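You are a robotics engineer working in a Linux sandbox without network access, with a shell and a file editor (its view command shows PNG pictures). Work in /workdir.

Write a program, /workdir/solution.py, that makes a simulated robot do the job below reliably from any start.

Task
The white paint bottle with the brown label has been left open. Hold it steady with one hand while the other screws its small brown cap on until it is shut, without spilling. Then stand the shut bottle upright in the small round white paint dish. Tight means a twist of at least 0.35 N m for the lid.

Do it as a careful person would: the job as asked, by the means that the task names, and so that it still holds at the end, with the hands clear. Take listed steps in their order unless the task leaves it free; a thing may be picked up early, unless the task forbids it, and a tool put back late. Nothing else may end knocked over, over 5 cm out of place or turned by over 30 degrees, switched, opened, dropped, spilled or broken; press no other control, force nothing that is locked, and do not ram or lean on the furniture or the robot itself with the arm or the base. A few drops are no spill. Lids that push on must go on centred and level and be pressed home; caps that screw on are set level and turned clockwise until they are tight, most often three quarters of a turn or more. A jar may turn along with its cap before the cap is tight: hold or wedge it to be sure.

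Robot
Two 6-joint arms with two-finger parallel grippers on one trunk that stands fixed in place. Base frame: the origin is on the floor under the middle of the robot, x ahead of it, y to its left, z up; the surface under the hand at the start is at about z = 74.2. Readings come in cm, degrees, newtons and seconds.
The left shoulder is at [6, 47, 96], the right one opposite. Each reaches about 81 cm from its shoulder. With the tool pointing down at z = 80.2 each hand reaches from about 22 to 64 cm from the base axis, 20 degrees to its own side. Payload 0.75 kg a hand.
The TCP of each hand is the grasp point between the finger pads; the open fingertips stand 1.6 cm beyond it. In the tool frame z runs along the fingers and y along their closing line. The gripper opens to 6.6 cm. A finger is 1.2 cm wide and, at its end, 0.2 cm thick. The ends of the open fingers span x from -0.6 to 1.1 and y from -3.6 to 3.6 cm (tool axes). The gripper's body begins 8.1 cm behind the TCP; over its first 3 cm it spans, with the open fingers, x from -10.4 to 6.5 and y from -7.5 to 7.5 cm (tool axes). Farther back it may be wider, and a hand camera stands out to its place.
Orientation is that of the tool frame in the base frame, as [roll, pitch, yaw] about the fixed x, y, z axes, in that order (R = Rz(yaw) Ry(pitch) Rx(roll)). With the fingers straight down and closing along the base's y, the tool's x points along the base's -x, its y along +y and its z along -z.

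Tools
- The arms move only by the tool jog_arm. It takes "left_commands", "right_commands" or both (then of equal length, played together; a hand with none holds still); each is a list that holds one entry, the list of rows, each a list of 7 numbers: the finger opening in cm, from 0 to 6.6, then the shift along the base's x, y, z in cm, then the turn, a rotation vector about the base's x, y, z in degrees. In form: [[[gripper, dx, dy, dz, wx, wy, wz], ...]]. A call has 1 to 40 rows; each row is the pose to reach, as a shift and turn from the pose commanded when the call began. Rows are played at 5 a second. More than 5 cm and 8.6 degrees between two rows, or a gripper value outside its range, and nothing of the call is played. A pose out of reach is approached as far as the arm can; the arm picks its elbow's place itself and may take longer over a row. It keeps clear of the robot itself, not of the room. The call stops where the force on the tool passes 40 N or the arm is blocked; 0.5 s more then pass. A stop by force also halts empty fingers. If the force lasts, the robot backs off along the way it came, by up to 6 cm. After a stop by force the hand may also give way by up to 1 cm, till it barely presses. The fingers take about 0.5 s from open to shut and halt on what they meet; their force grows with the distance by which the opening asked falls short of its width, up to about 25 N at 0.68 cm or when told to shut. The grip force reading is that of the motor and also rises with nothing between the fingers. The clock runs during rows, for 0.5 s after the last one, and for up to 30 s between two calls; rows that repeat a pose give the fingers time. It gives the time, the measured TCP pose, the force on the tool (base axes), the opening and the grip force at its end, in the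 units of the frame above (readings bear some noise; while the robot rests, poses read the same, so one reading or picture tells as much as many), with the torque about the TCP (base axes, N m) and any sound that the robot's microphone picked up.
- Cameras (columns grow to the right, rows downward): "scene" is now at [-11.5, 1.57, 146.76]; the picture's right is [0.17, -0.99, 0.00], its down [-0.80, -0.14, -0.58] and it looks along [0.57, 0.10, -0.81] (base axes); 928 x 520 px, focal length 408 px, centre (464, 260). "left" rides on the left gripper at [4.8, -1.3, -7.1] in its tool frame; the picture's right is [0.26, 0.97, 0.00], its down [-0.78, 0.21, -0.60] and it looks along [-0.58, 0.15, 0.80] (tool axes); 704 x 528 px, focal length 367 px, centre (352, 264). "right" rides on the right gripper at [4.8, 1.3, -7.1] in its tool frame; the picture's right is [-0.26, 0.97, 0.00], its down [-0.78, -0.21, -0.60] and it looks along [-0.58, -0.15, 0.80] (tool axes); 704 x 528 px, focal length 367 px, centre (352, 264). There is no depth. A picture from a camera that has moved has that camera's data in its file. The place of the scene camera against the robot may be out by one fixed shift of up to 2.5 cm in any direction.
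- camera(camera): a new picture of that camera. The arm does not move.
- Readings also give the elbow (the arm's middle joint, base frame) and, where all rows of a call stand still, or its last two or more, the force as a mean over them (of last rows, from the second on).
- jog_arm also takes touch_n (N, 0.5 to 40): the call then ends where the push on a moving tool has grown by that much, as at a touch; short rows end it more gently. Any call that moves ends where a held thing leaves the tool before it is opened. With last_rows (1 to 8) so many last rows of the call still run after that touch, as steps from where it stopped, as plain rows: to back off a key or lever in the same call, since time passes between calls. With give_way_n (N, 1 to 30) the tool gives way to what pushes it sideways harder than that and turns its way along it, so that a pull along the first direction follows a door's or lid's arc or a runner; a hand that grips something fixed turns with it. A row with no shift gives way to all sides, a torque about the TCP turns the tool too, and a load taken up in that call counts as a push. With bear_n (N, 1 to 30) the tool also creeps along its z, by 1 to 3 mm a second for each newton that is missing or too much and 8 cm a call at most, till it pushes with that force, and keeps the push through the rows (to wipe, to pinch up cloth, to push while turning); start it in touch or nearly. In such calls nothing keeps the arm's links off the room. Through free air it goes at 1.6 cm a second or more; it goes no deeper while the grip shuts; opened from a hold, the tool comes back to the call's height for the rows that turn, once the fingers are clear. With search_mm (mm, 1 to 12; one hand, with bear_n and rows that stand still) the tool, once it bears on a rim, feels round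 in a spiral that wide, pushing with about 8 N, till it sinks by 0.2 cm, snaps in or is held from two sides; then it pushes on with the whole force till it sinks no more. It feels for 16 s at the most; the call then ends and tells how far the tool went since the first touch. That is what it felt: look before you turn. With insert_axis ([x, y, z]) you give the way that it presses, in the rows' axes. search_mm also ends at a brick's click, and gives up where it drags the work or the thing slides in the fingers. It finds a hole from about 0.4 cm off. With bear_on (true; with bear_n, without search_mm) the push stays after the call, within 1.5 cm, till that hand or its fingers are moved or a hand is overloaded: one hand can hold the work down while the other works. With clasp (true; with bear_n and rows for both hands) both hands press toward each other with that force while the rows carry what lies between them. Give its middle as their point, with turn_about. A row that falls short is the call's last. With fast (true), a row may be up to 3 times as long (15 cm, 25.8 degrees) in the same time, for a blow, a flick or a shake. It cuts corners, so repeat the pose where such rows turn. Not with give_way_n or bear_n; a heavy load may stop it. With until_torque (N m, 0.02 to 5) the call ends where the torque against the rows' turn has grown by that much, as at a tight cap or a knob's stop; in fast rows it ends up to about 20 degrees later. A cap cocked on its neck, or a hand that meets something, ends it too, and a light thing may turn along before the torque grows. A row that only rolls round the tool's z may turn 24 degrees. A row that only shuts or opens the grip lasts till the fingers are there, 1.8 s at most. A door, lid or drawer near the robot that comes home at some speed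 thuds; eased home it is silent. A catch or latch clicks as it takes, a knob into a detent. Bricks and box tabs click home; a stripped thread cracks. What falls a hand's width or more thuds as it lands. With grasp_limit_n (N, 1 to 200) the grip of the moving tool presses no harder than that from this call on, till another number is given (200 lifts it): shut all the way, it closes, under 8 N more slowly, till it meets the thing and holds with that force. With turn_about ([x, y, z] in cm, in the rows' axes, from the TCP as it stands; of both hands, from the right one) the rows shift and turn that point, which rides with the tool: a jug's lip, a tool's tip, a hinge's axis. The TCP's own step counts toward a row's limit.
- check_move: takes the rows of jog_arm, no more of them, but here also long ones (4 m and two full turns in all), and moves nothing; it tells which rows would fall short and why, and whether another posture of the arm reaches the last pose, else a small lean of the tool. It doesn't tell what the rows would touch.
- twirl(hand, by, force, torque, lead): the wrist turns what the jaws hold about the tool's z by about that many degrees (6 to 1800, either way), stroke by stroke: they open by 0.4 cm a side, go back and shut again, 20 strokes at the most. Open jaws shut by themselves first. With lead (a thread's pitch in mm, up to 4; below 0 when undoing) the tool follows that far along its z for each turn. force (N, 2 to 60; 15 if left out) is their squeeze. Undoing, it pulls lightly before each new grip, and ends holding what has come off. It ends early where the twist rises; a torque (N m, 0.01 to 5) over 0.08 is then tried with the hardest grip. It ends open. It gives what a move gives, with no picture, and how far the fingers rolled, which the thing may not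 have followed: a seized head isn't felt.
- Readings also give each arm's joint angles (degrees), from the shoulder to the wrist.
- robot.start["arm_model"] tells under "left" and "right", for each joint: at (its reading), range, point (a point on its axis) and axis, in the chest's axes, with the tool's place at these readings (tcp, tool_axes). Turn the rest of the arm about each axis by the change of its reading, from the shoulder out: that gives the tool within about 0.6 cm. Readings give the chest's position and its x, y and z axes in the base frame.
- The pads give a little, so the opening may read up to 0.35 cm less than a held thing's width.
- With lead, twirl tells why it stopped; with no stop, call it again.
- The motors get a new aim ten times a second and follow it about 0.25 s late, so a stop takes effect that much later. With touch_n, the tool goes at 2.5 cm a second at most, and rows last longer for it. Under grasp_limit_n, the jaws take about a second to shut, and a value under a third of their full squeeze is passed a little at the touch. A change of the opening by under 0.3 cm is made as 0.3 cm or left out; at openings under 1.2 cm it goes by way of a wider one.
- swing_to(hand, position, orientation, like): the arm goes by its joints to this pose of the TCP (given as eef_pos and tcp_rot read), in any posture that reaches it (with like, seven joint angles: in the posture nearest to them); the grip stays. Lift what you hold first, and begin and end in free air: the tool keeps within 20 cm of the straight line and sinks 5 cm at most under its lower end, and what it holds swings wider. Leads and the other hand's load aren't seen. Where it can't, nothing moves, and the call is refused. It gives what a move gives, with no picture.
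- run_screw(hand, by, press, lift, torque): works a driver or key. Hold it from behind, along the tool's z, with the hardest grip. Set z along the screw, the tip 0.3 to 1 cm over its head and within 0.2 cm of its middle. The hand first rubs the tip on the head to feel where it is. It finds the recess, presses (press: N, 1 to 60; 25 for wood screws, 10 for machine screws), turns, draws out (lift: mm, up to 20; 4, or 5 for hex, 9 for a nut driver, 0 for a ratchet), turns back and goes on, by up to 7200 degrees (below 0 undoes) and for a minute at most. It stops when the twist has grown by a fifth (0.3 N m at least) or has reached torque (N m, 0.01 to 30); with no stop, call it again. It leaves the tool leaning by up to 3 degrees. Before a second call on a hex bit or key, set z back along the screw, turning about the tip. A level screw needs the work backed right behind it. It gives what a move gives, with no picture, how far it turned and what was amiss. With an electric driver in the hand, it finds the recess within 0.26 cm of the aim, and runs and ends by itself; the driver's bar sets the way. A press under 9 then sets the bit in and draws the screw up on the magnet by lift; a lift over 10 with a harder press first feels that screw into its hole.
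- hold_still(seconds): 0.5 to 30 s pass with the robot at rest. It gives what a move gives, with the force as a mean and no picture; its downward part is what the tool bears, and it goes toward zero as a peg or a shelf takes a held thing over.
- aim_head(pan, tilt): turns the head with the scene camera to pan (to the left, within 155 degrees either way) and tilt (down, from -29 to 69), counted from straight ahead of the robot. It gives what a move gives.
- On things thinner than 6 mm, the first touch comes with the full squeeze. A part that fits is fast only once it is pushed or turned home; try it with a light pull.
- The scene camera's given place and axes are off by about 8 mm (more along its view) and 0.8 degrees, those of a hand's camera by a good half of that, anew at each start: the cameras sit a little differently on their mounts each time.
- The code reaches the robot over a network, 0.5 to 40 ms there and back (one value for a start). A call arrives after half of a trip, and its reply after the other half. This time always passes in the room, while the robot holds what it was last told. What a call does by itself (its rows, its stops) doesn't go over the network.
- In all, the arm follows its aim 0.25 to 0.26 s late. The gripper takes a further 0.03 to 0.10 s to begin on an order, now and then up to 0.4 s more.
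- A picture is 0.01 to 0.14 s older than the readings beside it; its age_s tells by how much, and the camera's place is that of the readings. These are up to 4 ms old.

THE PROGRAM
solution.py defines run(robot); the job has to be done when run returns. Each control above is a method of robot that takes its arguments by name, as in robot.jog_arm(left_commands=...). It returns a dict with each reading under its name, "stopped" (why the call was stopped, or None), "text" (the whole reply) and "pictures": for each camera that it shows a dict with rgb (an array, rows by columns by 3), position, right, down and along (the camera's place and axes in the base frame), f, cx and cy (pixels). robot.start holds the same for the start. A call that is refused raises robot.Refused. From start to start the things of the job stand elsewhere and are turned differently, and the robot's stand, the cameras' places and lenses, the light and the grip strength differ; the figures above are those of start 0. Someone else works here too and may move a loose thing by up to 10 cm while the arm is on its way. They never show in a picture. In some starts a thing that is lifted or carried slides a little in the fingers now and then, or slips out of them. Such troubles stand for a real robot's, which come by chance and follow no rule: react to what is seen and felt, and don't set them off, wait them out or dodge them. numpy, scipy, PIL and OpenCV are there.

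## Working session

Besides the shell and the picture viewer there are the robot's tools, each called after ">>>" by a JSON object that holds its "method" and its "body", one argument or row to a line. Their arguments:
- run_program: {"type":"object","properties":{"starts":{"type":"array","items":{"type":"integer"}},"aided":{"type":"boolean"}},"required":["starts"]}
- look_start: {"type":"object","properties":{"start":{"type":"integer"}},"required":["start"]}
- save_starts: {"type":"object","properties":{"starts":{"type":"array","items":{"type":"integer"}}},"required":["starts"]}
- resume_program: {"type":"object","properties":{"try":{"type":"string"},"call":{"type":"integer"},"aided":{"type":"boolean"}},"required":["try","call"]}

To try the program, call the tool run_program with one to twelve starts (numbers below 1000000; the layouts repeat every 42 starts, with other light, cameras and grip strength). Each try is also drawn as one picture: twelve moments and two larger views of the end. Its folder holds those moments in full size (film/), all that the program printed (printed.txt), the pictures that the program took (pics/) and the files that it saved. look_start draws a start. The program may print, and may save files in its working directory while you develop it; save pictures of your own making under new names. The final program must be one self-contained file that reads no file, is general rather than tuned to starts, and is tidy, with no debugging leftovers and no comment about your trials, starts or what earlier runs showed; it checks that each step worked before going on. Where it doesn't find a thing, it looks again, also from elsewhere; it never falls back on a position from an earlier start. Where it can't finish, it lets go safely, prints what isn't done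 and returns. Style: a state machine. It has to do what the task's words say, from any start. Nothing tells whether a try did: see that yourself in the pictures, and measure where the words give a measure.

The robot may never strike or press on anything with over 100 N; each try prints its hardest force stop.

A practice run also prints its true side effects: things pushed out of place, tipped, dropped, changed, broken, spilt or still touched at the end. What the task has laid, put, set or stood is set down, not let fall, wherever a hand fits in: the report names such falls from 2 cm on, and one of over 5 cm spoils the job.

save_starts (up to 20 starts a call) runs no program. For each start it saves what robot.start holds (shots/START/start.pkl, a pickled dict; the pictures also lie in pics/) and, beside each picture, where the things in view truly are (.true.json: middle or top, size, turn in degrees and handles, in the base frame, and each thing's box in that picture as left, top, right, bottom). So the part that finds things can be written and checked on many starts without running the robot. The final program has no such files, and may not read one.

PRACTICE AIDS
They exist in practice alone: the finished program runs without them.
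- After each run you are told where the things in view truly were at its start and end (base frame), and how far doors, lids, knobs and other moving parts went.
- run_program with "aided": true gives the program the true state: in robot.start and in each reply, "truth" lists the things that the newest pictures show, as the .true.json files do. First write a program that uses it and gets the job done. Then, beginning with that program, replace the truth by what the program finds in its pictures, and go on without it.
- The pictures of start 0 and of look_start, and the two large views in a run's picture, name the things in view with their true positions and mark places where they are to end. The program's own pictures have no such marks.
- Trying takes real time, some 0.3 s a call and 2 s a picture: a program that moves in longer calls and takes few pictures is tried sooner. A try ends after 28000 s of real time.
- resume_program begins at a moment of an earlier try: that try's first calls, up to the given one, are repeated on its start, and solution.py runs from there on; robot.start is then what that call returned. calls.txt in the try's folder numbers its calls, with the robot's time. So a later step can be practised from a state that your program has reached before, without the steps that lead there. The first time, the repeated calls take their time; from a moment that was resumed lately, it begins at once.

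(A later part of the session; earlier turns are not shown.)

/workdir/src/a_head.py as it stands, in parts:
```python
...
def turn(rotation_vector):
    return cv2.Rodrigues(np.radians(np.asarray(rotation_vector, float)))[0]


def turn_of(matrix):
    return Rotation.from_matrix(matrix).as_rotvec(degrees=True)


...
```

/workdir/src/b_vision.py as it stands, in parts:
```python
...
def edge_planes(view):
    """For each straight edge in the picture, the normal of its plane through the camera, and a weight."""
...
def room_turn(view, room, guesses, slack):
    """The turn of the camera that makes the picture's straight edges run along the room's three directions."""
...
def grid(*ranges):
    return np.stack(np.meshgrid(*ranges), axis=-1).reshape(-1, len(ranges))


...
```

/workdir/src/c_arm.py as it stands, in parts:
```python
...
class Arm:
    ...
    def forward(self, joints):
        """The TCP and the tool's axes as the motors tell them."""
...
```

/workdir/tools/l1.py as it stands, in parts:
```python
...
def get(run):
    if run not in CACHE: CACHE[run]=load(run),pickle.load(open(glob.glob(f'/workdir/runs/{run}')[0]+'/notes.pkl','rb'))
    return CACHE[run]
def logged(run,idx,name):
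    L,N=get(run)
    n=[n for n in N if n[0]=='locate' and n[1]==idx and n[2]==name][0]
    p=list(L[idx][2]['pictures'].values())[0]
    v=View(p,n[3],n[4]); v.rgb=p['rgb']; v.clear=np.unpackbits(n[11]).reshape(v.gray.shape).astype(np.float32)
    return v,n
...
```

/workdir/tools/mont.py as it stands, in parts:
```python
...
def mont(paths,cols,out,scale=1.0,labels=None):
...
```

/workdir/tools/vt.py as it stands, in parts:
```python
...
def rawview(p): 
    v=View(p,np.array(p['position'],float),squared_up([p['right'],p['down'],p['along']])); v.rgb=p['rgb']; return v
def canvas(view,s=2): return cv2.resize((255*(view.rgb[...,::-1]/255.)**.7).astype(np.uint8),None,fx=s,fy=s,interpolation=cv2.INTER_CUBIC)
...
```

```bash
cd /workdir && cat src/c_arm.py && cat src/d_rig.py
```

```text
# ---------------------------------------------------------------- arms

class Arm:
    """One arm. Poses are a tool point, the direction of 'up' in the tool frame and the wrist's roll."""

    JOINTS = [0, 1, 3, 4, 5, 6]

    def __init__(self, rig, side):
        self.rig, self.side = rig, side
        model, chest = rig.readings['arm_model'][side], np.array(rig.readings['chest position'])
        self.model_joints = np.array(model['at'])[self.JOINTS]
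        self.pivots = np.array(model['point'])[self.JOINTS] + chest
        self.hinges = unit(np.array(model['axis'], float)[self.JOINTS])
        self.model_tcp = np.array(model['tcp']) + chest
        self.model_axes = squared_up(model['tool_axes'])
        self.shoulder = self.pivots[1]
        self.roll_axis = np.round(self.hinges[5] @ self.model_axes)
        self.sightings, self.joint_errors, self.skew = [], np.zeros(6), np.eye(3)
        self.home = np.array([28, .65 * self.shoulder[1], SAFE_HEIGHT + 6])
        self.opening = OPEN
        self.aim = None
        # Each joint comes to rest between these two offsets from its command (sag and friction).
        self.rising = np.array([-.17, .25, 0, -.15, -.1, -.25])
        self.falling = np.array([.13, 2.2, .8, .15, .35, .2])
        self.camera = HandCamera(self)

    def read(self, name):
        return np.array(self.rig.readings[f'{self.side}_{name}'], float)

    def forward(self, joints):
        """The TCP and the tool's axes as the motors tell them."""
        rotation, shift = np.eye(3), np.zeros(3)
        for hinge, pivot, angle in zip(self.hinges, self.pivots, joints - self.model_joints):
            step = turn(hinge * angle)
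            shift = shift + rotation @ (pivot - step @ pivot)
            rotation = rotation @ step
        return rotation @ self.model_tcp + shift, rotation @ self.model_axes

    def pose(self, joints=None):
        """The TCP and the tool's axes as they truly lie."""
        tcp, axes = self.forward((self.joints() if joints is None else joints) + self.joint_errors)
        return tcp, axes @ self.skew

    def learn_axes(self, true_axes):
        """Explain the measured axes by errors of the joint readings that hardly move the TCP of a hanging hand."""
        self.sightings.append((self.joints(), true_axes))

        def misfit(errors):
            leans = [turn_of(self.forward(joints + errors)[1] @ axes.T) for joints, axes in self.sightings]
            drift = self.forward(self.model_joints + errors)[0] - self.model_tcp
            return np.r_[np.ravel(leans) / len(leans), 2 * drift, .02 * errors]
        self.joint_errors = newton(misfit, self.joint_errors, steps=3)
        self.skew = self.forward(self.joints() + self.joint_errors)[1].T @ true_axes

    def joints(self):
        """The joint readings, refined by the finer reading of the tool's pose."""
        rough = self.read('joint angles')[self.JOINTS]
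        tcp, axes = self.read('eef_pos'), axes_of(self.read('tcp_rot'))

        def misfit(joints):
            point, frame = self.forward(joints)
            return np.r_[5 * (point - tcp), .7 * turn_of(frame @ axes.T), joints - rough]
        return newton(misfit, rough, steps=1)

    def point(self, offset=(0, 0, 0)):
        tcp, axes = self.pose()
        return tcp + axes @ offset

    def solve(self, target, up, roll, offset, seed):
        """Joints for a pose; the heading is left free, so that the forearm hardly has to roll."""
        def misfit(joints):
            tcp, axes = self.pose(joints)
            return np.r_[tcp + axes @ offset - target, 30 * (axes.T @ UP - up), .015 * joints[3], .005 * (joints[5] - roll)]
        joints = newton(misfit, seed, steps=12)
        if np.linalg.norm(misfit(joints)[:3]) > .1 or joints[2] < 20:
            raise Setback(f'the {self.side} arm does not reach {np.round(target)}')
        return joints

    def swing(self, target, pitch):
        """Go to a pose by the robot's own planning, which also makes the commanded pose known."""
        self.aim = self.solve(target, pitched(pitch), 0, np.zeros(3), self.joints())
        tcp, axes = self.forward(self.aim)
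        self.rig.call('swing_to', hand=self.side, position=tcp.tolist(),
                      orientation=Rotation.from_matrix(axes).as_euler('xyz', degrees=True).tolist())

    def play(self, commands, openings=()):
        openings = [*openings] + [self.opening] * (len(commands) - len(openings))
        for first in range(0, len(commands), 40):
            batch = commands[first:first + 40]
            tcp, axes = self.forward(self.aim)
            rows = [[opening, *(point - tcp).tolist(), *turn_of(frame @ axes.T).tolist()]
                    for opening, (point, frame) in zip(openings[first:], map(self.forward, batch))]
            stopped = self.rig.call('jog_arm', **{f'{self.side}_commands': [rows]})['stopped']
            self.aim = self.joints() if stopped else batch[-1]
            if stopped:
                raise Setback(f'the {self.side} arm was stopped: {stopped}')
            if np.linalg.norm(self.read('eef_pos') - self.forward(self.aim)[0]) > 6:
                self.aim = self.joints() - (self.rising + self.falling) / 2
                raise Setback(f'the {self.side} arm fell short of its aim')

    def follow(self, path, learn=True):
        """Run through joint positions, leading each joint by its sag and friction."""
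        start = last = self.joints()
        way, middle, commands = np.zeros(6), (self.rising + self.falling) / 2, []
        for joints in path:
            moving = np.abs(joints - last) > .02
            way, last = np.where(moving, np.sign(joints - last), way), np.where(moving, joints, last)
            commands.append(joints - np.select([way > 0, way < 0], [self.rising, self.falling], middle))
        self.play(commands + commands[-1:] * 2 + [path[-1] - middle])
        if learn:
            error = np.clip(self.joints() - path[-1], -1.5, 1.5) * [.3, .6, .5, .25, .25, .25]
            self.rising = self.rising + error * np.select([way > 0, way < 0], [1, .4], .4)
            self.falling = np.maximum(self.falling + error * np.select([way > 0, way < 0], [.4, 1], .4), self.rising + .15)

    def glide(self, target, up, roll, offset, step, learn):
        joints = self.joints()
        tcp, axes = self.pose(joints)
        start, start_up, start_roll = tcp + axes @ offset, axes.T @ UP, joints[5]
        rows = max(np.linalg.norm(target - start) / step, angle_between(up, start_up) / 3, abs(roll - start_roll) / 6)
        path = []
        for share in (1 - np.cos(np.linspace(0, np.pi, int(1.5 * rows) + 2)[1:])) / 2:
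            joints = self.solve(start + share * (target - start), unit(start_up + share * (up - start_up)),
                                start_roll + share * (roll - start_roll), offset, joints)
            path.append(joints)
        self.follow(path, learn)

    def nudge(self, target, offset, free=(0, 1, 4), learn=True):
        """Make a short move by these joints alone, while friction holds the others."""
        start, picks = self.joints(), np.eye(6)[list(free)]

        def misfit(change):
            tcp, axes = self.pose(start + change @ picks)
            return tcp + axes @ offset - target
        change = newton(misfit, np.zeros(len(free)), steps=3) @ picks
        self.follow(np.linspace(start, start + change, int(np.abs(change).max() / .3) + 2)[1:], learn)

    def move(self, target, up=None, roll=0., offset=(0, 0, 0), step=2., within=None, learn=True):
        """Bring a point of the tool to the target in a straight line; with `within`, correct until it is that near."""
        offset = np.asarray(offset, float)
        up = self.pose()[1].T @ UP if up is None else up
        for attempt in range(9 if within else 1):
            error, lean = self.point(offset) - target, angle_between(self.pose()[1].T @ UP, up)
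            if attempt > 0 and np.linalg.norm(error * [1, 1, .3]) < within:
                return
            if within and np.linalg.norm(error * [1, 1, .3]) < .3 and lean < 1.2 and abs(self.joints()[5] - roll) < 5:
                self.nudge(target, offset)
            else:
                self.glide(target, up, roll, offset, step, learn)

    def travel(self, target, pitch):
        """Go to a pose by way of a height at which the hand passes over everything on the table."""
        here = self.point()
        if here[2] < SAFE_HEIGHT - 2:
            self.move(at_height(here, SAFE_HEIGHT))
        self.move(at_height(target, max(target[2], SAFE_HEIGHT)), pitched(pitch), step=3)
        if target[2] < SAFE_HEIGHT:
            self.move(target, pitched(pitch))

    def park(self):
        if np.linalg.norm(self.point() - self.home) > 3:
            self.travel(self.home, 75)

    def stand_off(self, point, distance, pitch):
        """Where the TCP is when the fingers point at something from this distance."""
        ahead = unit((point - self.shoulder) * [1, 1, 0])
        return point - distance * (np.cos(np.radians(pitch)) * ahead - np.sin(np.radians(pitch)) * UP)

    def reaches(self, point, pitch, stretch=58.5):
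        return np.linalg.norm(self.stand_off(point, WRIST_TO_TCP, pitch) - self.shoulder, axis=-1) < stretch

    def steepest_pitch(self, points, steepest, flattest):
        """The steepest pitch of the fingers in this range at which the TCP gets to all the points."""
        for stretch in (58.5, 59.8):
            for pitch in range(steepest, flattest - 1, -1):
                if self.reaches(np.array(points), pitch, stretch).all():
                    return pitch
        raise Setback(f'the {self.side} arm does not reach {np.round(points[0])}')

    def roll_by(self, angle):
        """Turn the wrist alone, clockwise as seen from the arm."""
        steps = np.linspace(0, angle, int(abs(angle) / 7) + 2)[1:, None]
        self.play(list(self.aim + steps * [0, 0, 0, 0, 0, self.roll_axis[2]]))

    def gap(self):
        return min(float(self.read('finger_gap')), OPEN)

    def grip(self, opening):
        """Open or shut the fingers gently; gives the gap that they come to."""
        self.opening, end = float(opening), max(opening, 2.)
        way = np.linspace(self.gap(), end, int(abs(end - self.gap()) / .4) + 1)[1:]
        self.play([self.aim] * (len(way) + 3), way.tolist())
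        return self.gap()


def newton(misfit, start, steps):
    """Least squares for a small, nearly linear problem."""
    values = np.array(start, float)
    for _ in range(steps):
        error = misfit(values)
        slopes = np.column_stack([(misfit(values + nudge) - error) / 1e-3 for nudge in 1e-3 * np.eye(len(values))])
        change = np.linalg.lstsq(slopes, -error, rcond=None)[0]
        values += change / max(1, np.abs(change).max() / 15)
        if np.abs(change).max() < 2e-3:
            break
    return values


def camera_axes(picture):
    return squared_up([picture['right'], picture['down'], picture['along']])


class HandCamera:
    """Finds its own place on the hand from the fingers, and the hand's true lean from the room's edges."""

    def __init__(self, arm):
        self.arm = arm
        picture, axes = arm.rig.readings['pictures'][arm.side], axes_of(arm.read('tcp_rot'))
        self.given = axes.T @ (picture['position'] - arm.read('eef_pos')), axes.T @ camera_axes(picture)
        self.offset, self.axes = self.given
        self.open_finger_pictures = [picture['rgb']]
        self.merit = .62

    def calibrate(self, picture):
        """Fit the fingers' edges in this picture and in the mean of all so far, where the backgrounds blur away."""
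        self.open_finger_pictures.append(picture['rgb'])
        outline, shifts = finger_outline(OPEN), grid(*[np.arange(-1.6, 1.61, .1)] * 3)
        for rgb in (picture['rgb'], np.mean(self.open_finger_pictures, axis=0).astype(np.uint8)):
            view = View({**picture, 'rgb': rgb}, *self.given)
            normals = project_outline(view, outline, np.zeros(3), np.eye(3))[1]
            pixels, light = view.project(shifts[:, None] + outline.points), cv2.GaussianBlur(view.light, (0, 0), 2)
            contrast = np.clip(sample(light, pixels + 3 * normals) - sample(light, pixels - 3 * normals), -.2, .7)
            for shift in best_apart(shifts, contrast.mean(axis=1), 4, .45):
                fit = fit_outline(view, lambda eye: outline, shift, np.eye(3), 1, .25, (6, 3, 2))
                merit = fit.share - .05 * fit.place @ fit.place
                if merit > self.merit:
                    self.offset, self.axes = fit.axes.T @ (self.given[0] - fit.place), fit.axes.T @ self.given[1]
                    self.merit = merit

    def look(self, level=False):
        """A new view; with `level`, one that is wide enough to measure the hand's lean in."""
        arm = self.arm
        picture = arm.rig.call('camera', camera=arm.side)['pictures'][arm.side]
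        gap = arm.gap()
        if gap > OPEN - .1 and self.merit < .93 and len(self.open_finger_pictures) < 7:
            self.calibrate(picture)
        tcp, axes = arm.pose()
        view = View(picture, tcp + axes @ self.offset, axes @ self.axes)
        for side in (-1, 1):
            view.blank_out(tcp + finger_hull(gap, side) @ axes.T)
        if level:
            reach, slack = (3, 1.2) if arm.sightings else (9, 4.)
            guesses = grid(*[np.arange(-reach, reach + 1.)] * 3)
            arm.learn_axes(turn(room_turn(view, arm.rig.room, guesses, slack)) @ axes)
            tcp, axes = arm.pose()
            view.origin, view.axes = tcp + axes @ self.offset, axes @ self.axes
        return view


class Rig:
    """The robot with its latest readings, its arms and its head camera."""

    def __init__(self, robot):
        self.robot, self.readings = robot, dict(robot.start)
        self.left, self.right = Arm(self, 'left'), Arm(self, 'right')
        self.room = None
        self.scene_shift = np.zeros(3)

    def call(self, name, **arguments):
        try:
            reply = getattr(self.robot, name)(**arguments)
        except self.robot.Refused as refusal:
            raise Setback(f'{name} was refused: {refusal}') from refusal
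        self.readings.update(reply)
        return reply

    def scene_view(self):
        picture = self.call('camera', camera='scene')['pictures']['scene']
        view = View(picture, picture['position'] + self.scene_shift, camera_axes(picture))
        if self.room is None:
            correction = room_turn(view, np.eye(3), grid([0], [0], np.arange(-45., 45)), np.array([1, 1, 100]))
            self.room = turn([0, 0, -turn_of(turn(correction))[2]])
        view.axes = turn(room_turn(view, self.room, [np.zeros(3)], 1.)) @ view.axes
        return view


class FreeTable:
    """The rectangle of plain table top round the things, square to the room."""

    def __init__(self, view, room, things):
        self.room = room
        marks = np.arange(-100, 100, .5)
        pixels = view.project(grid(marks, marks, [TABLE]) @ room.T)
        for model, place in things:
            view.blank_out(hull_of(model, place, 1))
        light = np.ma.array(sample(view.light, pixels), mask=sample(view.clear, pixels) < .5).reshape(len(marks), -1)
        places = np.array([place for _, place in things]) @ room
        self.low, self.high = places.min(axis=0)[:2] - 3, places.max(axis=0)[:2] + 3
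        among = [(marks >= low) & (marks <= high) for low, high in zip(self.low, self.high)]
        top = np.ma.median(light[among[1]][:, among[0]])
        for axis, profile in enumerate((np.ma.median(light[among[1]], axis=0), np.ma.median(light[:, among[0]], axis=1))):
            other = marks[np.abs(profile.filled(top) / top - 1) > .13]
            self.low[axis] = other[other < places[:, axis].min()].max(initial=self.low[axis] - 25)
            self.high[axis] = other[other > places[:, axis].max()].min(initial=self.high[axis] + 25)

    def room_at(self, points):
        """How far inside the rectangle the points lie."""
        local = (points @ self.room)[..., :2]
        return np.minimum(local - self.low, self.high - local).min(axis=-1)
```

```bash
cd /workdir && cat src/b_vision.py; cat tools/dev.sh tools/final.sh dev/log.py
```

```text
# ---------------------------------------------------------------- pictures

class View:
    """A picture together with the place and axes of its camera."""

    def __init__(self, picture, origin, axes):
        self.origin, self.axes = origin, axes
        self.focal, self.centre = picture['f'], np.array([picture['cx'], picture['cy']]) - .5
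        self.gray = cv2.cvtColor(np.ascontiguousarray(picture['rgb']), cv2.COLOR_RGB2GRAY)
        colour = cv2.GaussianBlur(picture['rgb'].astype(np.float32), (0, 0), .8)
        self.tones = np.sqrt(colour)
        self.light = self.tones.mean(axis=2)
        redness = np.log((colour[..., 0] + 6) / (colour[..., 1] + 6))
        redness -= np.median(redness)
        self.brown = np.clip((redness - .06) / .18, 0, 1)
        self.teal = np.clip((-redness - .2) / .2, 0, 1)
        self.clear = np.ones(self.gray.shape, np.float32)

    def project(self, points):
        local = (points - self.origin) @ self.axes
        return self.centre + self.focal * local[..., :2] / np.maximum(local[..., 2:], .05)

    def slide_to(self, place, z, mark=0.):
        """Slide a place to height z along the line of sight to a mark that lies this far above it."""
        sight = place + mark * UP - self.origin
        return place + sight * (z - place[2]) / sight[2]

    def blank_out(self, corners):
        """Leave out of account what lies behind the hull of these points."""
        hull = cv2.convexHull(np.clip(self.project(corners), -3000, 3000).astype(np.int32))
        cv2.fillConvexPoly(self.clear, hull, 0)


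def sample(image, pixels):
    return map_coordinates(image, [pixels[..., 1], pixels[..., 0]], order=1)


class Outline:
    """Points on the edges of a model: place, direction along and across the edge, and what lies inside."""

    def __init__(self):
        self.points, self.along, self.outward = np.zeros((3, 0, 3))
        self.kinds = np.zeros(0, str)

    def add(self, points, along, outward, kind):
        self.points = np.vstack([self.points, points])
        self.along = np.vstack([self.along, np.broadcast_to(along, points.shape)])
        self.outward = np.vstack([self.outward, np.broadcast_to(outward, points.shape)])
        self.kinds = np.r_[self.kinds, [kind] * len(points)]

    def arc(self, eye, radius, z, first, last, kind, outward=None, count=16):
        """Part of a circle round the model's axis, in degrees from the side that faces the eye."""
        radial = round_axis(eye, np.linspace(first, last, count))
        self.add(radius * radial + z * UP, np.cross(UP, radial), radial if outward is None else outward, kind)

    def flanks(self, eye, lower, upper, kind, count=6):
        """The two silhouette lines of the cone between two (radius, z) pairs."""
        angle = grazing_angle(eye, lower, upper)
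        if angle < 150:
            for radial in round_axis(eye, np.array([-angle, angle])):
                start, end = lower[0] * radial + lower[1] * UP, upper[0] * radial + upper[1] * UP
                self.add(np.linspace(start, end, count), unit(end - start), radial, kind)


def round_axis(eye, angles):
    angles = np.radians(angles) + np.arctan2(eye[1], eye[0])
    return np.column_stack([np.cos(angles), np.sin(angles), np.zeros(len(angles))])


def grazing_angle(eye, lower, upper):
    slope = (upper[0] - lower[0]) / (upper[1] - lower[1])
    return np.degrees(np.arccos(np.clip((lower[0] + slope * (eye[2] - lower[1])) / np.hypot(eye[0], eye[1]), -1, 1)))


def project_outline(view, outline, origin, axes):
    """The outline's pixels and its outward normals in the picture."""
    pixels, ahead, aside = (view.project(origin + (outline.points + .01 * step) @ axes.T)
                            for step in (0, outline.along, outline.outward))
    normals = unit(ahead - pixels)[:, ::-1] * [1, -1]
    return pixels, normals * np.sign(((aside - pixels) * normals).sum(axis=1, keepdims=True))


def find_edges(view, pixels, normals, kinds, span):
    """For each outline point the nearest fitting edge along its normal, and whether there is one."""
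    offsets = np.arange(-span - 2.5, span + 2.6, .5)
    line = pixels[:, None] + offsets[:, None] * normals[:, None]
    tones = np.stack([sample(view.tones[..., k], line) for k in range(3)], axis=-1)
    strength = np.linalg.norm(tones[:, 6:-2] - tones[:, 2:-6], axis=-1)
    brown, light = sample(view.brown, line), tones.mean(axis=-1)
    browner, lighter = brown[:, :-8] - brown[:, 8:], light[:, :-8] - light[:, 8:]
    kinds = kinds[:, None]
    suits = np.clip(np.select([kinds == 'brown', kinds == 'light'], [3 * browner - .3, lighter], -lighter), 0, 1)
    peak = (strength[:, 1:-1] >= strength[:, :-2]) & (strength[:, 1:-1] > strength[:, 2:])
    score = peak * (np.sqrt(strength) * suits)[:, 1:-1] * np.exp(-.5 * (offsets[5:-5] / span) ** 2)
    rows, best = np.arange(len(pixels)), score.argmax(axis=1)
    before, at, after = (strength[rows, best + k] for k in range(3))
    shift = offsets[5:-5][best] + .25 * (after - before) / np.maximum(2 * at - before - after, 1e-6)
    visible = sample(view.clear, line).min(axis=1) > .5
    return pixels + np.clip(shift, -span, span)[:, None] * normals, visible & (score[rows, best] > .3), visible


Fit = namedtuple('Fit', 'place axes share count')


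def fit_outline(view, outline_for, place, axes, place_slack, turn_slack, spans=(10, 6, 3, 2)):
    """Shift and turn a model till its outline lies on the picture's edges.

    The slacks say how far the first guess may be out. The result tells which share of the
    visible outline points, and how many, found their edge."""
    slack = np.r_[np.broadcast_to(place_slack, 3), np.broadcast_to(turn_slack, 3)]
    change = np.zeros(6)

    def placed(change):
        return place + change[:3] * slack[:3], turn(change[3:] * slack[3:]) @ axes

    for span in spans:
        origin, frame = placed(change)
        outline = outline_for((view.origin - origin) @ frame)
        pixels, normals = project_outline(view, outline, origin, frame)
        edges, found, visible = find_edges(view, pixels, normals, outline.kinds, span)

        def misfit(change):
            origin, frame = placed(change)
            gaps = ((view.project(origin + outline.points @ frame.T) - edges) * normals).sum(axis=1)
            return np.r_[gaps[found], change]
        result = least_squares(misfit, change, loss=edge_loss, f_scale=span / 3, max_nfev=20)
        change = result.x
    count = int((np.abs(result.fun[:-6]) < 1).sum())
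    return Fit(*placed(change), count / max(visible.sum(), 1), count)


def edge_loss(squares):
    """Cauchy's loss for edges, and plain squares for the last six terms, which hold on to the first guess."""
    terms = np.array([np.log1p(squares), 1 / (1 + squares), -1 / (1 + squares) ** 2])
    terms[:, -6:] = [squares[-6:], np.ones(6), np.zeros(6)]
    return terms


def edge_planes(view):
    """For each straight edge in the picture, the normal of its plane through the camera, and a weight."""
    segments = cv2.createLineSegmentDetector().detect(view.gray)[0]
    segments = np.zeros((0, 2, 2)) if segments is None else segments.reshape(-1, 2, 2)
    lengths = np.linalg.norm(segments[:, 0] - segments[:, 1], axis=1)
    keep = (lengths > 22) & (sample(view.clear, segments.mean(axis=1)) > .5)
    rays = np.dstack([(segments[keep] - view.centre) / view.focal, np.ones((keep.sum(), 2))])
    return unit(np.cross(rays[:, 0], rays[:, 1])) @ view.axes.T, np.minimum(lengths[keep], 120) / 60


def room_turn(view, room, guesses, slack):
    """The turn of the camera that makes the picture's straight edges run along the room's three directions."""
    planes, weights = edge_planes(view)

    def misfit(correction):
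        turned = planes @ turn(correction).T
        nearest = room.T[np.abs(turned @ room).argmin(axis=1)]
        return np.degrees((turned * nearest).sum(axis=1)), np.cross(turned, nearest)

    def agreement(correction):
        return np.exp(-(misfit(correction)[0] / .7) ** 2) @ weights - .1 * np.sum((correction / slack) ** 2)
    correction, prior = max(guesses, key=agreement), np.eye(3) * (.25 / slack) ** 2
    for width in (.8, .8, .6, .6, .4, .4):
        errors, slopes = misfit(correction)
        pull = slopes.T * weights ** 2 * np.exp(-.5 * (errors / width) ** 2)
        correction = correction - np.linalg.solve(pull @ slopes + prior, pull @ errors + prior @ correction)
    return correction


def grid(*ranges):
    return np.stack(np.meshgrid(*ranges), axis=-1).reshape(-1, len(ranges))


def best_apart(places, scores, count, distance):
    """Up to `count` of the best places that keep this distance from each other."""
    chosen = []
    while len(places) and len(chosen) < count:
        chosen.append(places[scores.argmax()])
        apart = np.linalg.norm(places - chosen[-1], axis=1) > distance
        places, scores = places[apart], scores[apart]
    return chosen


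# ---------------------------------------------------------------- models of the things

BAND = (5.55, 8.06)
RING_RADIUS, RING = 1.68, (15.05, 15.23)
NECK_RADIUS, MOUTH_RADIUS = 1.4, 1.265
DISH_RIM = 2.05


def bottle_outline(eye):
    outline = Outline()
    front = max(grazing_angle(eye, (BOTTLE_RADIUS, 0), (BOTTLE_RADIUS, 1)) - 12, 1)
    outline.arc(eye, BOTTLE_RADIUS, BAND[0], -front, front, 'brown', -UP)
    outline.arc(eye, BOTTLE_RADIUS, BAND[1], -front, front, 'brown', UP)
    outline.flanks(eye, (BOTTLE_RADIUS, BAND[0] + .3), (BOTTLE_RADIUS, BAND[1] - .3), 'brown')
    outline.flanks(eye, (BOTTLE_RADIUS, 1), (BOTTLE_RADIUS, 4), 'light', 5)
    outline.flanks(eye, (BOTTLE_RADIUS, 9), (BOTTLE_RADIUS, 11.3), 'light', 5)
    if np.linalg.norm(eye - RING[1] * UP) < 30:
        if eye[2] > RING[1]:
            outline.arc(eye, RING_RADIUS, RING[0], -70, 70, 'brown', -UP)
        else:
            outline.arc(eye, RING_RADIUS, RING[1], -70, 70, 'dark', UP)
    return outline


def neck_outline(eye):
    outline = Outline()
    outline.arc(eye, RING_RADIUS, RING[0], -80, 80, 'brown', count=24)
    outline.arc(eye, NECK_RADIUS, RING[1], -70, 70, 'brown', -round_axis(eye, np.linspace(-70, 70, 16)))
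    outline.arc(eye, MOUTH_RADIUS, BOTTLE_HEIGHT, -172, 172, 'dark', count=24)
    return outline


def cap_outline(eye, foot=0.):
    outline = Outline()
    side = grazing_angle(eye, (CAP_RADIUS, 0), (CAP_RADIUS, 1))
    outline.arc(eye, CAP_RADIUS, foot, 5 - side, side - 5, 'brown', count=24)
    outline.arc(eye, CAP_RADIUS - .05, CAP_HEIGHT, side + 5, 355 - side, 'brown', count=24)
    outline.arc(eye, CAP_RADIUS - .05, CAP_HEIGHT, 15 - side, side - 15, 'brown', UP)
    outline.flanks(eye, (CAP_RADIUS, .15), (CAP_RADIUS, CAP_HEIGHT - .2), 'brown', 8)
    return outline


def mounted_cap_outline(eye):
    """From above, the brown of a cap on the bottle runs on into the brown ring under it."""
    return cap_outline(eye, -.4)


def dish_outline(eye):
    outline = Outline()
    outline.arc(eye, DISH_RADIUS, DISH_RIM, -178, 178, 'light', count=90)
    return outline


def finger_lines(gap, side):
    """The tip's far corner and near corner, and the edges that run back from them, in the tool frame."""
    return (np.array([0., side * gap / 2, 1.15]), np.array([-.359, side * .098, -1]),
            np.array([.96, side * (gap / 2 + .22), 1.15]), np.array([.203, side * .425, -1]))


def finger_outline(gap):
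    outline, back = Outline(), np.linspace(.25, 3.2, 16)[:, None]
    for side in (-1, 1):
        far, far_edge, near, near_edge = finger_lines(gap, side)
        outline.add(far + back * far_edge, far_edge, [-1, 0, 0], 'dark')
        outline.add(near + .8 * back * near_edge, near_edge, [1, 0, 0], 'dark')
        outline.add(far + np.linspace(.2, .8, 5)[:, None] * [1, 0, 0], [1, 0, 0], [0, -side, 0], 'dark')
    return outline


def finger_hull(gap, side):
    far, far_edge, near, near_edge = finger_lines(gap, side)
    inward = np.array([0, -.05 * side, .05])
    return np.array([far + inward, near + inward + [.1, -.2 * side, 0], far + 6 * far_edge + inward,
                     near + 5 * near_edge + [.15, 0, 0], [2.8, side * gap / 2, -4.5], [2.8, side * (gap / 2 + 2.5), -4.5]])


def ring_of(radius, heights, first, last, count=7):
    """Points round a model's axis, whose x points to the eye."""
    flat = radius * round_axis([1, 0], np.linspace(first, last, count))
    return np.vstack([flat + z * UP for z in heights])


Model = namedtuple('Model', 'name radius height outline pattern')

NECK = Model('neck', BOTTLE_RADIUS, BOTTLE_HEIGHT, neck_outline, [
    ('brown', 1, ring_of(1.56, (15.15,), -80, 80, 13)),
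    ('brown', -.5, ring_of(1.38, (15.8,), -60, 60)), ('brown', -.5, ring_of(2.1, (14.3,), -70, 70))])
BOTTLE = Model('bottle', BOTTLE_RADIUS, BOTTLE_HEIGHT, bottle_outline, [
    ('brown', 1, ring_of(3.15, (6.1, 6.8, 7.5), -66, 66)), ('brown', -1, ring_of(3.15, (4.7, 8.9), -66, 66)),
    ('brown', -.5, ring_of(3.9, (6.5, 7.5), -90, 90, 2)), ('brown', .3, ring_of(1.6, (15.1,), -75, 75, 11)),
    ('light', .1, ring_of(2.4, (3, 10.5, 12), -90, 90, 3)), ('light', -.1, ring_of(4, (3, 10.5, 12), -90, 90, 2))])
CAP = Model('cap', CAP_RADIUS, CAP_HEIGHT, cap_outline, [
    ('brown', .6, ring_of(1.55, (.45, .8, 1.15), -70, 70)), ('brown', .4, ring_of(1.15, (1.5,), 0, 324, 10)),
    ('brown', -.6, ring_of(2.3, (-.1,), -90, 90, 9)), ('brown', -.6, ring_of(2.3, (1.7,), 90, 270, 9))])
MOUNTED_CAP = CAP._replace(outline=mounted_cap_outline)
DISH = Model('dish', DISH_RADIUS, DISH_HEIGHT, dish_outline, [
    ('teal', .5, ring_of(1, (.6,), 0, 300, 6)),
    ('light', .15, ring_of(4.55, (DISH_RIM,), 0, 345, 24)), ('light', -.15, ring_of(5.5, (DISH_RIM,), 0, 345, 24))])


def hull_of(model, place, margin=0.):
    return place + ring_of(model.radius + margin, (0, model.height + margin), 0, 330, 12)


def likely_places(view, model, near, spread, rise):
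    """The places round `near` where the picture's colours suit the model best."""
    step = np.clip(spread / 30, .15, .5)
    flat, heights = np.arange(-spread, spread + .01, step), np.arange(-rise, rise + .01, .4)
    places = near + grid(flat, flat, heights)
    facing = unit((view.origin - places) * [1, 1, 0])
    frames = np.stack([facing, np.cross(UP, facing), np.broadcast_to(UP, facing.shape)], axis=1)
    score = np.zeros(len(places))
    for colour, weight, points in model.pattern:
        pixels = view.project(places[:, None] + points @ frames)
        seen = sample(view.clear, pixels)
        values = sample(getattr(view, colour), pixels) * seen
        if colour == 'light':
            values += (1 - seen) * np.median(view.light)
        score += weight * values.mean(axis=1)
    return best_apart(places[score > .2], score[score > .2], 3, 1.2)


def locate(view, model, near, spread, rise=.8, tilt=.01):
    """Fit the model to the picture within `spread` of a place and `rise` of its height; None if it is not there."""
    fits = []
    for place in likely_places(view, model, near, spread, rise) + [near]:
        distance = np.linalg.norm(place + model.height / 2 * UP - view.origin)
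        fits.append(fit_outline(view, model.outline, place, np.eye(3), max(1, distance / 25), (tilt, tilt, .01),
                                spans=np.maximum(np.array([.6, .3, 0, 0]) * view.focal / distance, (3, 3, 3, 2))))
    return max((fit for fit in fits if fit.share > .4 and fit.count >= 20), key=lambda fit: fit.count, default=None)

#!/bin/bash
cd /workdir; cat src/[a-z]_*.py dev/log.py "$@" > solution.py; python3 -m py_compile solution.py
#!/bin/bash
cd /workdir; cat src/[a-z]_*.py > solution.py; python3 -m py_compile solution.py


# ---- development wrapper
import pickle, warnings
warnings.filterwarnings('ignore')
np.set_printoptions(precision=2, suppress=True, linewidth=200)
class Logged:
    def __init__(s, robot):
        s.r = robot; s.start = robot.start; s.Refused = robot.Refused; s.log = []; s.truth = {}; s.notes = []
        s.note('start', {}, robot.start)
    def note(s, name, kw, rep):
        for t in rep.get('truth', []) or []:
            if isinstance(t, dict): s.truth[t['name']] = t
        e = {k: v for k, v in rep.items() if k != 'pictures'}
        e['pictures'] = {c: dict(p) for c, p in (rep.get('pictures') or {}).items()}
        s.log.append((name, kw, e))
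    def __getattr__(s, name):
        def f(**kw):
            rep = getattr(s.r, name)(**kw); s.note(name, kw, rep); return rep
        return f
    def save(s):
        for _, _, e in s.log:
            for p in e['pictures'].values():
                if not isinstance(p['rgb'], bytes): p['rgb'] = cv2.imencode('.jpg', p['rgb'][..., ::-1], [cv2.IMWRITE_JPEG_QUALITY, 98, cv2.IMWRITE_JPEG_SAMPLING_FACTOR, cv2.IMWRITE_JPEG_SAMPLING_FACTOR_444])[1].tobytes()
        pickle.dump(s.log, open('log.pkl', 'wb')); pickle.dump(s.notes, open('notes.pkl', 'wb'))
LOG = None
def NOTE(*a): LOG.notes.append(('note', len(LOG.log) - 1, a))
_follow = Arm.follow
def _logged_follow(self, path, learn=True):
    q0 = self.joints(); lo, hi = self.rising.copy(), self.falling.copy()
    _follow(self, path, learn)
    LOG.notes.append(('follow', len(LOG.log) - 1, self.side, q0, np.array(path), self.joints(), lo, hi, learn, self.forward(self.joints())[0] - self.forward(path[-1])[0]))
Arm.follow = _logged_follow
_locate = locate
def _T():
    return {k: np.array(LOG.truth[n]['centre']) - [0, 0, h] for k, n, h in (('bottle', 'sepia wash bottle', 8.4), ('neck', 'sepia wash bottle', 8.4), ('cap', 'lid', .8), ('dish', 'paint dish', 1.15)) if n in LOG.truth}
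_vinit = View.__init__
def _view_init(self, picture, origin, axes):
    _vinit(self, picture, origin, axes); self.index = len(LOG.log) - 1
View.__init__ = _view_init
def locate(view, model, near, spread, *a, **k):
    fit = _locate(view, model, near, spread, *a, **k)
    LOG.notes.append(('locate', view.index, model.name, view.origin.copy(), view.axes.copy(), np.array(near), spread, a, k, None if fit is None else tuple(fit), _T().get(model.name), np.packbits(view.clear > .5)))
    return fit
_look = HandCamera.look
def _logged_look(self, level=False):
    v = _look(self, level)
    LOG.notes.append(('look', v.index, self.arm.side, level, np.r_[self.arm.joint_errors, turn_of(self.arm.skew)], self.offset - self.given[0], turn_of(self.axes @ self.given[1].T), self.arm.joints(), self.arm.pose(), self.merit))
    return v
HandCamera.look = _logged_look

def _wrap(name):
    f = getattr(Job, name)
    def g(self, *a, **k):
        LOG.notes.append(('state', len(LOG.log) - 1, name, self.rig.readings['clock']))
        r = f(self, *a, **k)
        if name == 'work_spot': LOG.notes.append(('spot', len(LOG.log) - 1, r, self.bottle, self.lift_for(r)))
        return r
    g.__name__ = name; setattr(Job, name, g)
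for _n in ('survey', 'bring_bottle', 'fetch_cap', 'set_cap', 'hold_bottle', 'screw_cap', 'stand_in_dish', 'check', 'let_go', 'work_spot'): _wrap(_n)
_run = run
def run(robot):
    global LOG
    LOG = Logged(robot)
    try:
        _run(LOG)
    finally:
        LOG.save()
```

```bash
cd /workdir/tools && cat j3.py; cat s1.py; ls /workdir; ls /workdir/tries 2>/dev/null | tail -30
```

```text
# sequential joint error model on logged levelling pictures (old logs)
from l1 import *
class R: pass
tot=[]
for run in [r.split('/')[-1] for a in sys.argv[2:] for r in sorted(glob.glob(f'/workdir/runs/{a}*'))]:
    L,N=get(run)
    p=[e['pictures']['scene'] for n,k,e in L if n=='camera' and 'scene' in e['pictures']][0]
    room=turn([0,0,-turn_of(turn(room_turn(rawview(p),np.eye(3),grid([0],[0],np.arange(-45.,45)),np.array([1,1,100]))))[2]])
    for side in ('left','right'):
        r=R(); r.readings=dict(L[0][2]); arm=Arm(r,side)
        if sys.argv[1]=='q0':
            q0=arm.solve(np.array([38,.2*arm.shoulder[1],85]),pitched(80),0,np.zeros(3),arm.joints()); f=arm.forward
            t0=f(q0)[0]
            def learn(true_axes,self=arm,q0=q0,t0=t0):
                self.sightings.append((self.joints(), true_axes))
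                def misfit(errors):
                    leans = [turn_of(self.forward(joints + errors)[1] @ axes.T) for joints, axes in self.sightings]
                    return np.r_[np.ravel(leans) / len(leans), 2 * (self.forward(q0 + errors)[0] - t0), .02 * errors]
                self.joint_errors = newton(misfit, self.joint_errors, steps=3)
                self.skew = self.forward(self.joints() + self.joint_errors)[1].T @ true_axes
            arm.learn_axes=learn
        cs,es,e0=[],[],[]
        for n in [n for n in N if n[0]=='look' and n[2]==side and n[3]][:14]:
            m=[m for m in N if m[0]=='locate' and m[1]==n[1]]
            if not m: continue
            m=m[0]; v,_=logged(run,n[1],m[2]); arm.joints=lambda q=n[7]:q
            T,A=n[8]; off,ax=A.T@(v.origin-T),A.T@v.axes
            tcp,axes=arm.pose(); v.axes=axes@ax
            reach,slack=(3,1.2) if arm.sightings else (9,4.)
            c=room_turn(v,room,grid(*[np.arange(-reach,reach+1.)]*3),slack); arm.learn_axes(turn(c)@axes); cs.append(np.linalg.norm(c))
            tcp,axes=arm.pose()
            if m[9] is not None and m[10] is not None:
                es.append(tcp+axes@A.T@(m[9][0]-T)-m[10]); e0.append(m[9][0]-m[10])
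        if es:
            rms=lambda e:np.sqrt((np.array(e)[:,:2]**2).sum(1).mean()); tot.append((rms(e0),rms(es)))
            print(run[2:],side[0],arm.joint_errors.round(1),'c',np.round(cs,1)[:9],'rms %.2f -> %.2f'%tot[-1])
print(np.mean(tot,0))
# compact summary of runs
import pickle,glob,sys,numpy as np
np.set_printoptions(precision=2,suppress=True,linewidth=250)
for run in [r for a in sys.argv[1:] for r in sorted(glob.glob(f'/workdir/runs/{a}*'))]:
    N=pickle.load(open(run+'/notes.pkl','rb'))
    print('#',run.split('/')[-1],' '.join(f'{n[2][:7]}@{n[1]}' for n in N if n[0]=='state' and n[2]!='work_spot'))
    off=[n[2] for n in N if n[0]=='note' and n[2][0]=='offset']
    print('  seat',' '.join('%.0f/%.1f/%.0f'%(100*np.hypot(*o[2][:2]),o[2][2]-16.8,np.hypot(*o[4])) for o in off))
    print('  twist',' '.join('%d:%.2f'%(n[2][1],n[2][2]) for n in N if n[0]=='note' and n[2][0]=='twist' and (n[2][2]>.15 or n[2][1]==140)))
    print('  weak',' '.join(f'{n[2]}@{n[1]}:'+('NONE' if n[9] is None else '%.2f/%d'%n[9][2:]) for n in N if n[0]=='locate' and (n[9] is None and n[5][2]!=90 or n[9] is not None and n[9][2]<.55)))
    print('  merit',{n[2]:round(float(n[9]),2) for n in N if n[0]=='look'},'spots',[(n[2][:2].round(1).tolist(),float(n[4])) for n in N if n[0]=='spot'])
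__pycache__
dev
pics
runs
shots
solution.py
src
start0
tools
view
```

```bash
cd /workdir/tools && ls ../runs | tail -30; cat l1.py; time python3 j3.py start 021 020
```

```text
016_start7
017_start1
018_start1
018_start7
019_start0
019_start10
019_start29
019_start7
020_start0
020_start16
020_start19
020_start29
020_start5
020_start7
021_start11
021_start12
021_start13
021_start4
021_start5
021_start6
021_start8
021_start9
022_start13
023_start13
024_start13
025_start13
026_start13
027_start13
028_start13
029_start13
# redo logged locates: l1.py run:index:model ...
from vt import *
np.set_printoptions(precision=2,suppress=True,linewidth=200)
CACHE={}
def get(run):
    if run not in CACHE: CACHE[run]=load(run),pickle.load(open(glob.glob(f'/workdir/runs/{run}')[0]+'/notes.pkl','rb'))
    return CACHE[run]
def logged(run,idx,name):
    L,N=get(run)
    n=[n for n in N if n[0]=='locate' and n[1]==idx and n[2]==name][0]
    p=list(L[idx][2]['pictures'].values())[0]
    v=View(p,n[3],n[4]); v.rgb=p['rgb']; v.clear=np.unpackbits(n[11]).reshape(v.gray.shape).astype(np.float32)
    return v,n
MODELS={m.name:m for m in globals().values() if isinstance(m,Model)}
if __name__=='__main__':
    ims=[]
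    for a in sys.argv[1:]:
        run,idx,name,*alt=a.split(':'); v,n=logged(run,int(idx),name); m=MODELS[alt[0] if alt else name]
        fit=locate(v,m,n[5],n[6],*n[7],**n[8])
        print(a,None if fit is None else (fit.place,fit.share,fit.count),'near',n[5],'cands',likely_places(v,m,n[5],n[6],.8))
        if fit is None: fit=fit_outline(v,m.outline,n[5],np.eye(3),1,.01); print('   direct',fit.place,fit.share,fit.count)
        im=canvas(v,1); im[v.clear<.5]=im[v.clear<.5]*.6+[0,0,60]; draw(im,v,m.outline,fit,1); ims.append(im)
    mont(ims,3 if len(ims)!=4 else 2,'/workdir/view/a.png',.9,labels=sys.argv[1:])
1_start11 l [ 0.9  0.2 -0.3 -2.   0.4 -2.3] c [4.6 0.2 0.5 0.1 0.3 0.1 0.2 0.1 0.2] rms 0.73 -> 0.53
1_start11 r [ 0.1 -0.3  0.5 -0.1 -0.6  2.1] c [1.8 2.6 0.2 0.2] rms 0.32 -> 0.24
1_start12 l [-0.1  0.  -0.   0.1  0.   2.3] c [2.5 0.3 0.3 0.1 0.1 0.3 0.3 0.3 0.2] rms 0.33 -> 0.31
1_start12 r [-1.4  0.9 -1.2  3.   1.6  0.5] c [4.7 1.6 0.3 0.3] rms 0.46 -> 0.25
1_start13 l [ 1.8  1.5 -1.7 -3.4  2.5  1.6] c [3.9 0.4 0.3 2.2 0.6 0.8 0.2 0.4 0. ] rms 1.72 -> 1.31
1_start13 r [ 1.5  0.9 -1.3 -3.3  1.6 -1.5] c [6.  1.7 0.1 0.2 0.1] rms 0.36 -> 0.58
1_start4 l [-1.5  0.1 -0.   3.6  0.1  0.5] c [4.5 0.4 1.7 0.4 0.5 0.2 0.1 0.2 0.2] rms 1.17 -> 0.39
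1_start4 r [ 1.9 -2.1  3.1 -4.1 -4.  -0.1] c [6.3 0.2 0.1 0.3 2.1 0.3 0.1] rms 1.07 -> 0.88
1_start5 l [-0.8 -0.9  1.5  1.8 -1.8 -1.4] c [1.6 0.1 1.3 0.3 0.2 1.  1.1 0.4 0.5] rms 0.64 -> 0.68
1_start5 r [-1.1 -0.1  0.1  2.4 -0.1 -3.1] c [0.9 5.6 0.3 0.3] rms 0.21 -> 0.27
1_start6 l [ 0.1  1.2 -1.6 -0.2  2.   1.2] c [1.8 0.2 1.  0.3 0.3 0.1 0.1 0.1 0.2] rms 0.58 -> 0.59
1_start6 r [ 0.3 -0.2  0.4 -0.6 -0.4 -2.6] c [3.7 3.1 0.3 0.2] rms 0.27 -> 0.33
1_start8 l [ 2.8  0.1  0.1 -6.3  0.1  0.6] c [6.7 0.3 0.5 0.2 0.2 0.4 0.2 0.4 0.3] rms 2.74 -> 1.47
1_start8 r [ 0.3 -0.6  0.9 -0.8 -1.1  0.2] c [2.1 3.4 4.9] rms 0.44 -> 0.42
1_start9 l [ 1.1  0.3 -0.4 -2.4  0.5  1. ] c [2.5 0.1 1.5 0.6 0.6 0.  0.2 0.2 0.5] rms 0.91 -> 0.51
1_start9 r [-0.2 -1.   1.3  0.5 -1.8 -1.9] c [2.1 1.6 0.2 0.2] rms 0.42 -> 0.51
0_start0 l [ 0.9  0.  -0.  -1.6  0.  -1.2] c [3.2 0.1 1.  0.2 0.3 0.2 0.1 0.1 0.1] rms 0.59 -> 0.43
0_start0 r [-0.1 -2.5  4.   0.3 -4.5  2.2] c [4.  2.  0.1 0.  0.1 0. ] rms 0.76 -> 0.88
0_start16 l [-1.2  0.7 -0.8  2.2  1.1 -3.5] c [2.  0.3 0.4 0.2 0.1 0.1 0.  0.1 0.1] rms 0.90 -> 0.38
0_start16 r [ 0.7  3.1 -4.5 -1.7  5.1 -0.5] c [4.6 1.2 0.2 0.1] rms 0.82 -> 1.06
0_start19 l [-0.5 -0.6  0.9  1.1 -1.1 -4.1] c [3.  0.1 1.4 0.2 0.4 0.  0.1 0.1 0.4] rms 1.85 -> 1.88
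0_start19 r [-1.3 -1.8  2.9  3.1 -3.5 -5. ] c [1.6 5.2 2.2 8.9 3.6 0.6] rms 0.37 -> 0.86
0_start29 l [-0.4 -1.   1.8  1.2 -1.6 -0.9] c [2.  0.6 1.3 1.3 0.4 2.5 0.7 0.8] rms 0.37 -> 0.76
0_start29 r [-1.5 -0.4  0.5  2.6 -0.7  1.3] c [4.3 0.4 0.4 0.2 0.2 0.3] rms 0.24 -> 0.52
0_start5 l [-0.8 -1.   1.5  1.9 -1.8 -1.4] c [1.6 0.1 1.5 0.1 0.4 0.1 0.2 0.3 0.2] rms 0.65 -> 0.71
0_start7 l [ 0.  -1.   1.4 -0.  -1.7  1.5] c [2.  0.4 2.  0.1 0.9 0.2 0.3 0.2 0.5] rms 0.35 -> 0.50
0_start7 r [-0.4 -1.5  2.1  0.7 -2.7  1.6] c [3.2 3.1 0.1 1. ] rms 0.79 -> 0.81
[0.74 0.67]
real	0m40.508s
user	0m36.008s
sys	0m2.262s
```

```bash
cd /workdir/tools && cat > j4.py <<'E'
from l1 import *
class R: pass
ims=[]
for run in sys.argv[1:]:
    L,N=get(run)
    p=[e['pictures']['scene'] for n,k,e in L if n=='camera' and 'scene' in e['pictures']][0]
    room=turn([0,0,-turn_of(turn(room_turn(rawview(p),np.eye(3),grid([0],[0],np.arange(-45.,45)),np.array([1,1,100]))))[2]])
    side='right'
    r=R(); r.readings=dict(L[0][2]); arm=Arm(r,side)
    print(run)
    for n in [n for n in N if n[0]=='look' and n[2]==side and n[3]][:5]:
        m=[m for m in N if m[0]=='locate' and m[1]==n[1]]
        if not m: continue
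        m=m[0]; v,_=logged(run,n[1],m[2])
        T,A=n[8]; off,ax=A.T@(v.origin-T),A.T@v.axes
        tcp,axes=arm.forward(n[7]); v.axes=axes@ax
        c=room_turn(v,room,grid(*[np.arange(-9,10.)]*3),4.)
        planes,w=edge_planes(v); t=planes@turn(c).T; e=np.degrees(np.abs(t@room)); k=e.argmin(1); ok=e.min(1)<.5
        print(' ',n[1],n[7].round(0),'wide',c,'tool',axes.T@c,'old',turn_of(A@axes.T),'merit %.2f'%n[9],'camturn',n[6],'w',[round(w[ok&(k==i)].sum(),1) for i in range(3)])
        ims.append(canvas(v,1))
mont(ims,4,'/workdir/view/a.png',.6)
E
python3 j4.py 021_start5 021_start8 020_start19 021_start6
```

```text
021_start5
  43 [ 51. -21. 142.  -0.  23.   0.] wide [0.69 0.47 0.45] tool [-0.91 -0.24  0.09] old [0.71 0.45 0.42] merit 0.89 camturn [-0.24 -0.07  0.49] w [np.float32(26.7), np.float32(24.2), np.float32(14.7)]
  87 [52. 20. 75. -1. 86.  0.] wide [1.65 1.9  1.8 ] tool [-2.5  -0.14 -1.83] old [1.61 1.89 1.81] merit 0.91 camturn [-0.26 -0.07  0.5 ] w [np.float32(25.3), np.float32(16.4), np.float32(7.9)]
  90 [52. 27. 74. -2. 80.  0.] wide [1.29 1.76 1.51] tool [-2.16 -0.   -1.54] old [1.44 1.86 1.58] merit 0.91 camturn [-0.26 -0.07  0.5 ] w [np.float32(25.4), np.float32(14.9), np.float32(6.0)]
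  129 [52. 27. 75. -2. 78. -0.] wide [1.51 1.9  1.57] tool [-2.43 -0.1  -1.57] old [1.51 1.89 1.58] merit 0.91 camturn [-0.26 -0.07  0.5 ] w [np.float32(23.3), np.float32(14.8), np.float32(5.1)]
021_start8
  81 [ 51. -22. 143.  -0.  23.   1.] wide [ 0.18 -1.78  1.03] tool [ 0.43 -1.27 -1.57] old [ 0.23 -1.83  1.04] merit 0.96 camturn [-0.11  0.11  0.39] w [np.float32(22.8), np.float32(33.9), np.float32(8.2)]
  198 [50. 33. 54.  0. 95. -0.] wide [1.92 0.11 2.5 ] tool [-1.24 -1.38 -2.55] old [1.83 0.08 2.51] merit 0.96 camturn [-0.11  0.11  0.39] w [np.float32(20.8), np.float32(16.9), np.float32(7.6)]
  201 [50. 27. 75. -1. 80.  0.] wide [1.64 0.11 2.25] tool [-1.08 -1.23 -2.26] old [1.62 0.12 2.25] merit 0.96 camturn [-0.11  0.11  0.39] w [np.float32(25.1), np.float32(12.0), np.float32(5.1)]
020_start19
  43 [ 54.  -9. 132.   1.  22.  -1.] wide [ 1.4   0.71 -0.19] tool [-1.03 -0.72  0.95] old [ 1.38  0.72 -0.26] merit 0.90 camturn [-0.18 -0.02  0.3 ] w [np.float32(10.0), np.float32(33.4), np.float32(12.2)]
  81 [54. 33. 53. -1. 95.  0.] wide [ 0.93 -0.22 -0.76] tool [-0.38 -0.87  0.77] old [ 0.86 -0.13 -0.89] merit 0.90 camturn [-0.18 -0.02  0.3 ] w [np.float32(24.2), np.float32(21.6), np.float32(5.4)]
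  83 [54. 39. 55. -0. 87. -0.] wide [ 0.83 -0.01 -0.75] tool [-0.5  -0.66  0.74] old [ 0.87  0.02 -0.85] merit 0.90 camturn [-0.18 -0.02  0.3 ] w [np.float32(15.5), np.float32(14.3), np.float32(5.3)]
  126 [54. 38. 57. -1. 86. -4.] wide [ 0.84 -0.13 -0.76] tool [-0.34 -0.77  0.77] old [ 0.82 -0.11 -0.9 ] merit 0.90 camturn [-0.18 -0.02  0.3 ] w [np.float32(14.2), np.float32(17.4), np.float32(4.5)]
  157 [51. 33. 53. -0. 93.  2.] wide [ 0.75 -0.05 -0.75] tool [-0.45 -0.59  0.76] old [ 0.76 -0.02 -0.9 ] merit 0.90 camturn [-0.18 -0.02  0.3 ] w [np.float32(26.2), np.float32(16.7), np.float32(5.1)]
021_start6
  41 [ 47.  -9. 131.   0.  22.  -0.] wide [-1.17 -1.64  3.14] tool [-0.18 -0.25 -3.72] old [-1.18 -1.64  3.18] merit 0.91 camturn [-0.03 -0.02 -0.2 ] w [np.float32(27.9), np.float32(27.0), np.float32(12.7)]
  118 [48. 33. 53. -0. 93. -0.] wide [-0.22 -0.68  2.58] tool [ 0.65 -0.31 -2.58] old [-0.2  -0.67  2.64] merit 0.91 camturn [-0.04 -0.02 -0.21] w [np.float32(19.0), np.float32(15.1), np.float32(6.3)]
  120 [47. 39. 54.  1. 88.  0.] wide [ 0.02 -0.6   2.87] tool [ 0.45 -0.4  -2.87] old [ 0.01 -0.7   2.92] merit 0.91 camturn [-0.04 -0.02 -0.21] w [np.float32(25.2), np.float32(7.5), np.float32(6.3)]
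  159 [47. 40. 54.  1. 87. -0.] wide [-0.11 -0.55  2.73] tool [ 0.52 -0.27 -2.73] old [-0.09 -0.55  2.78] merit 0.91 camturn [-0.04 -0.02 -0.21] w [np.float32(20.4), np.float32(8.1), np.float32(4.9)]
```

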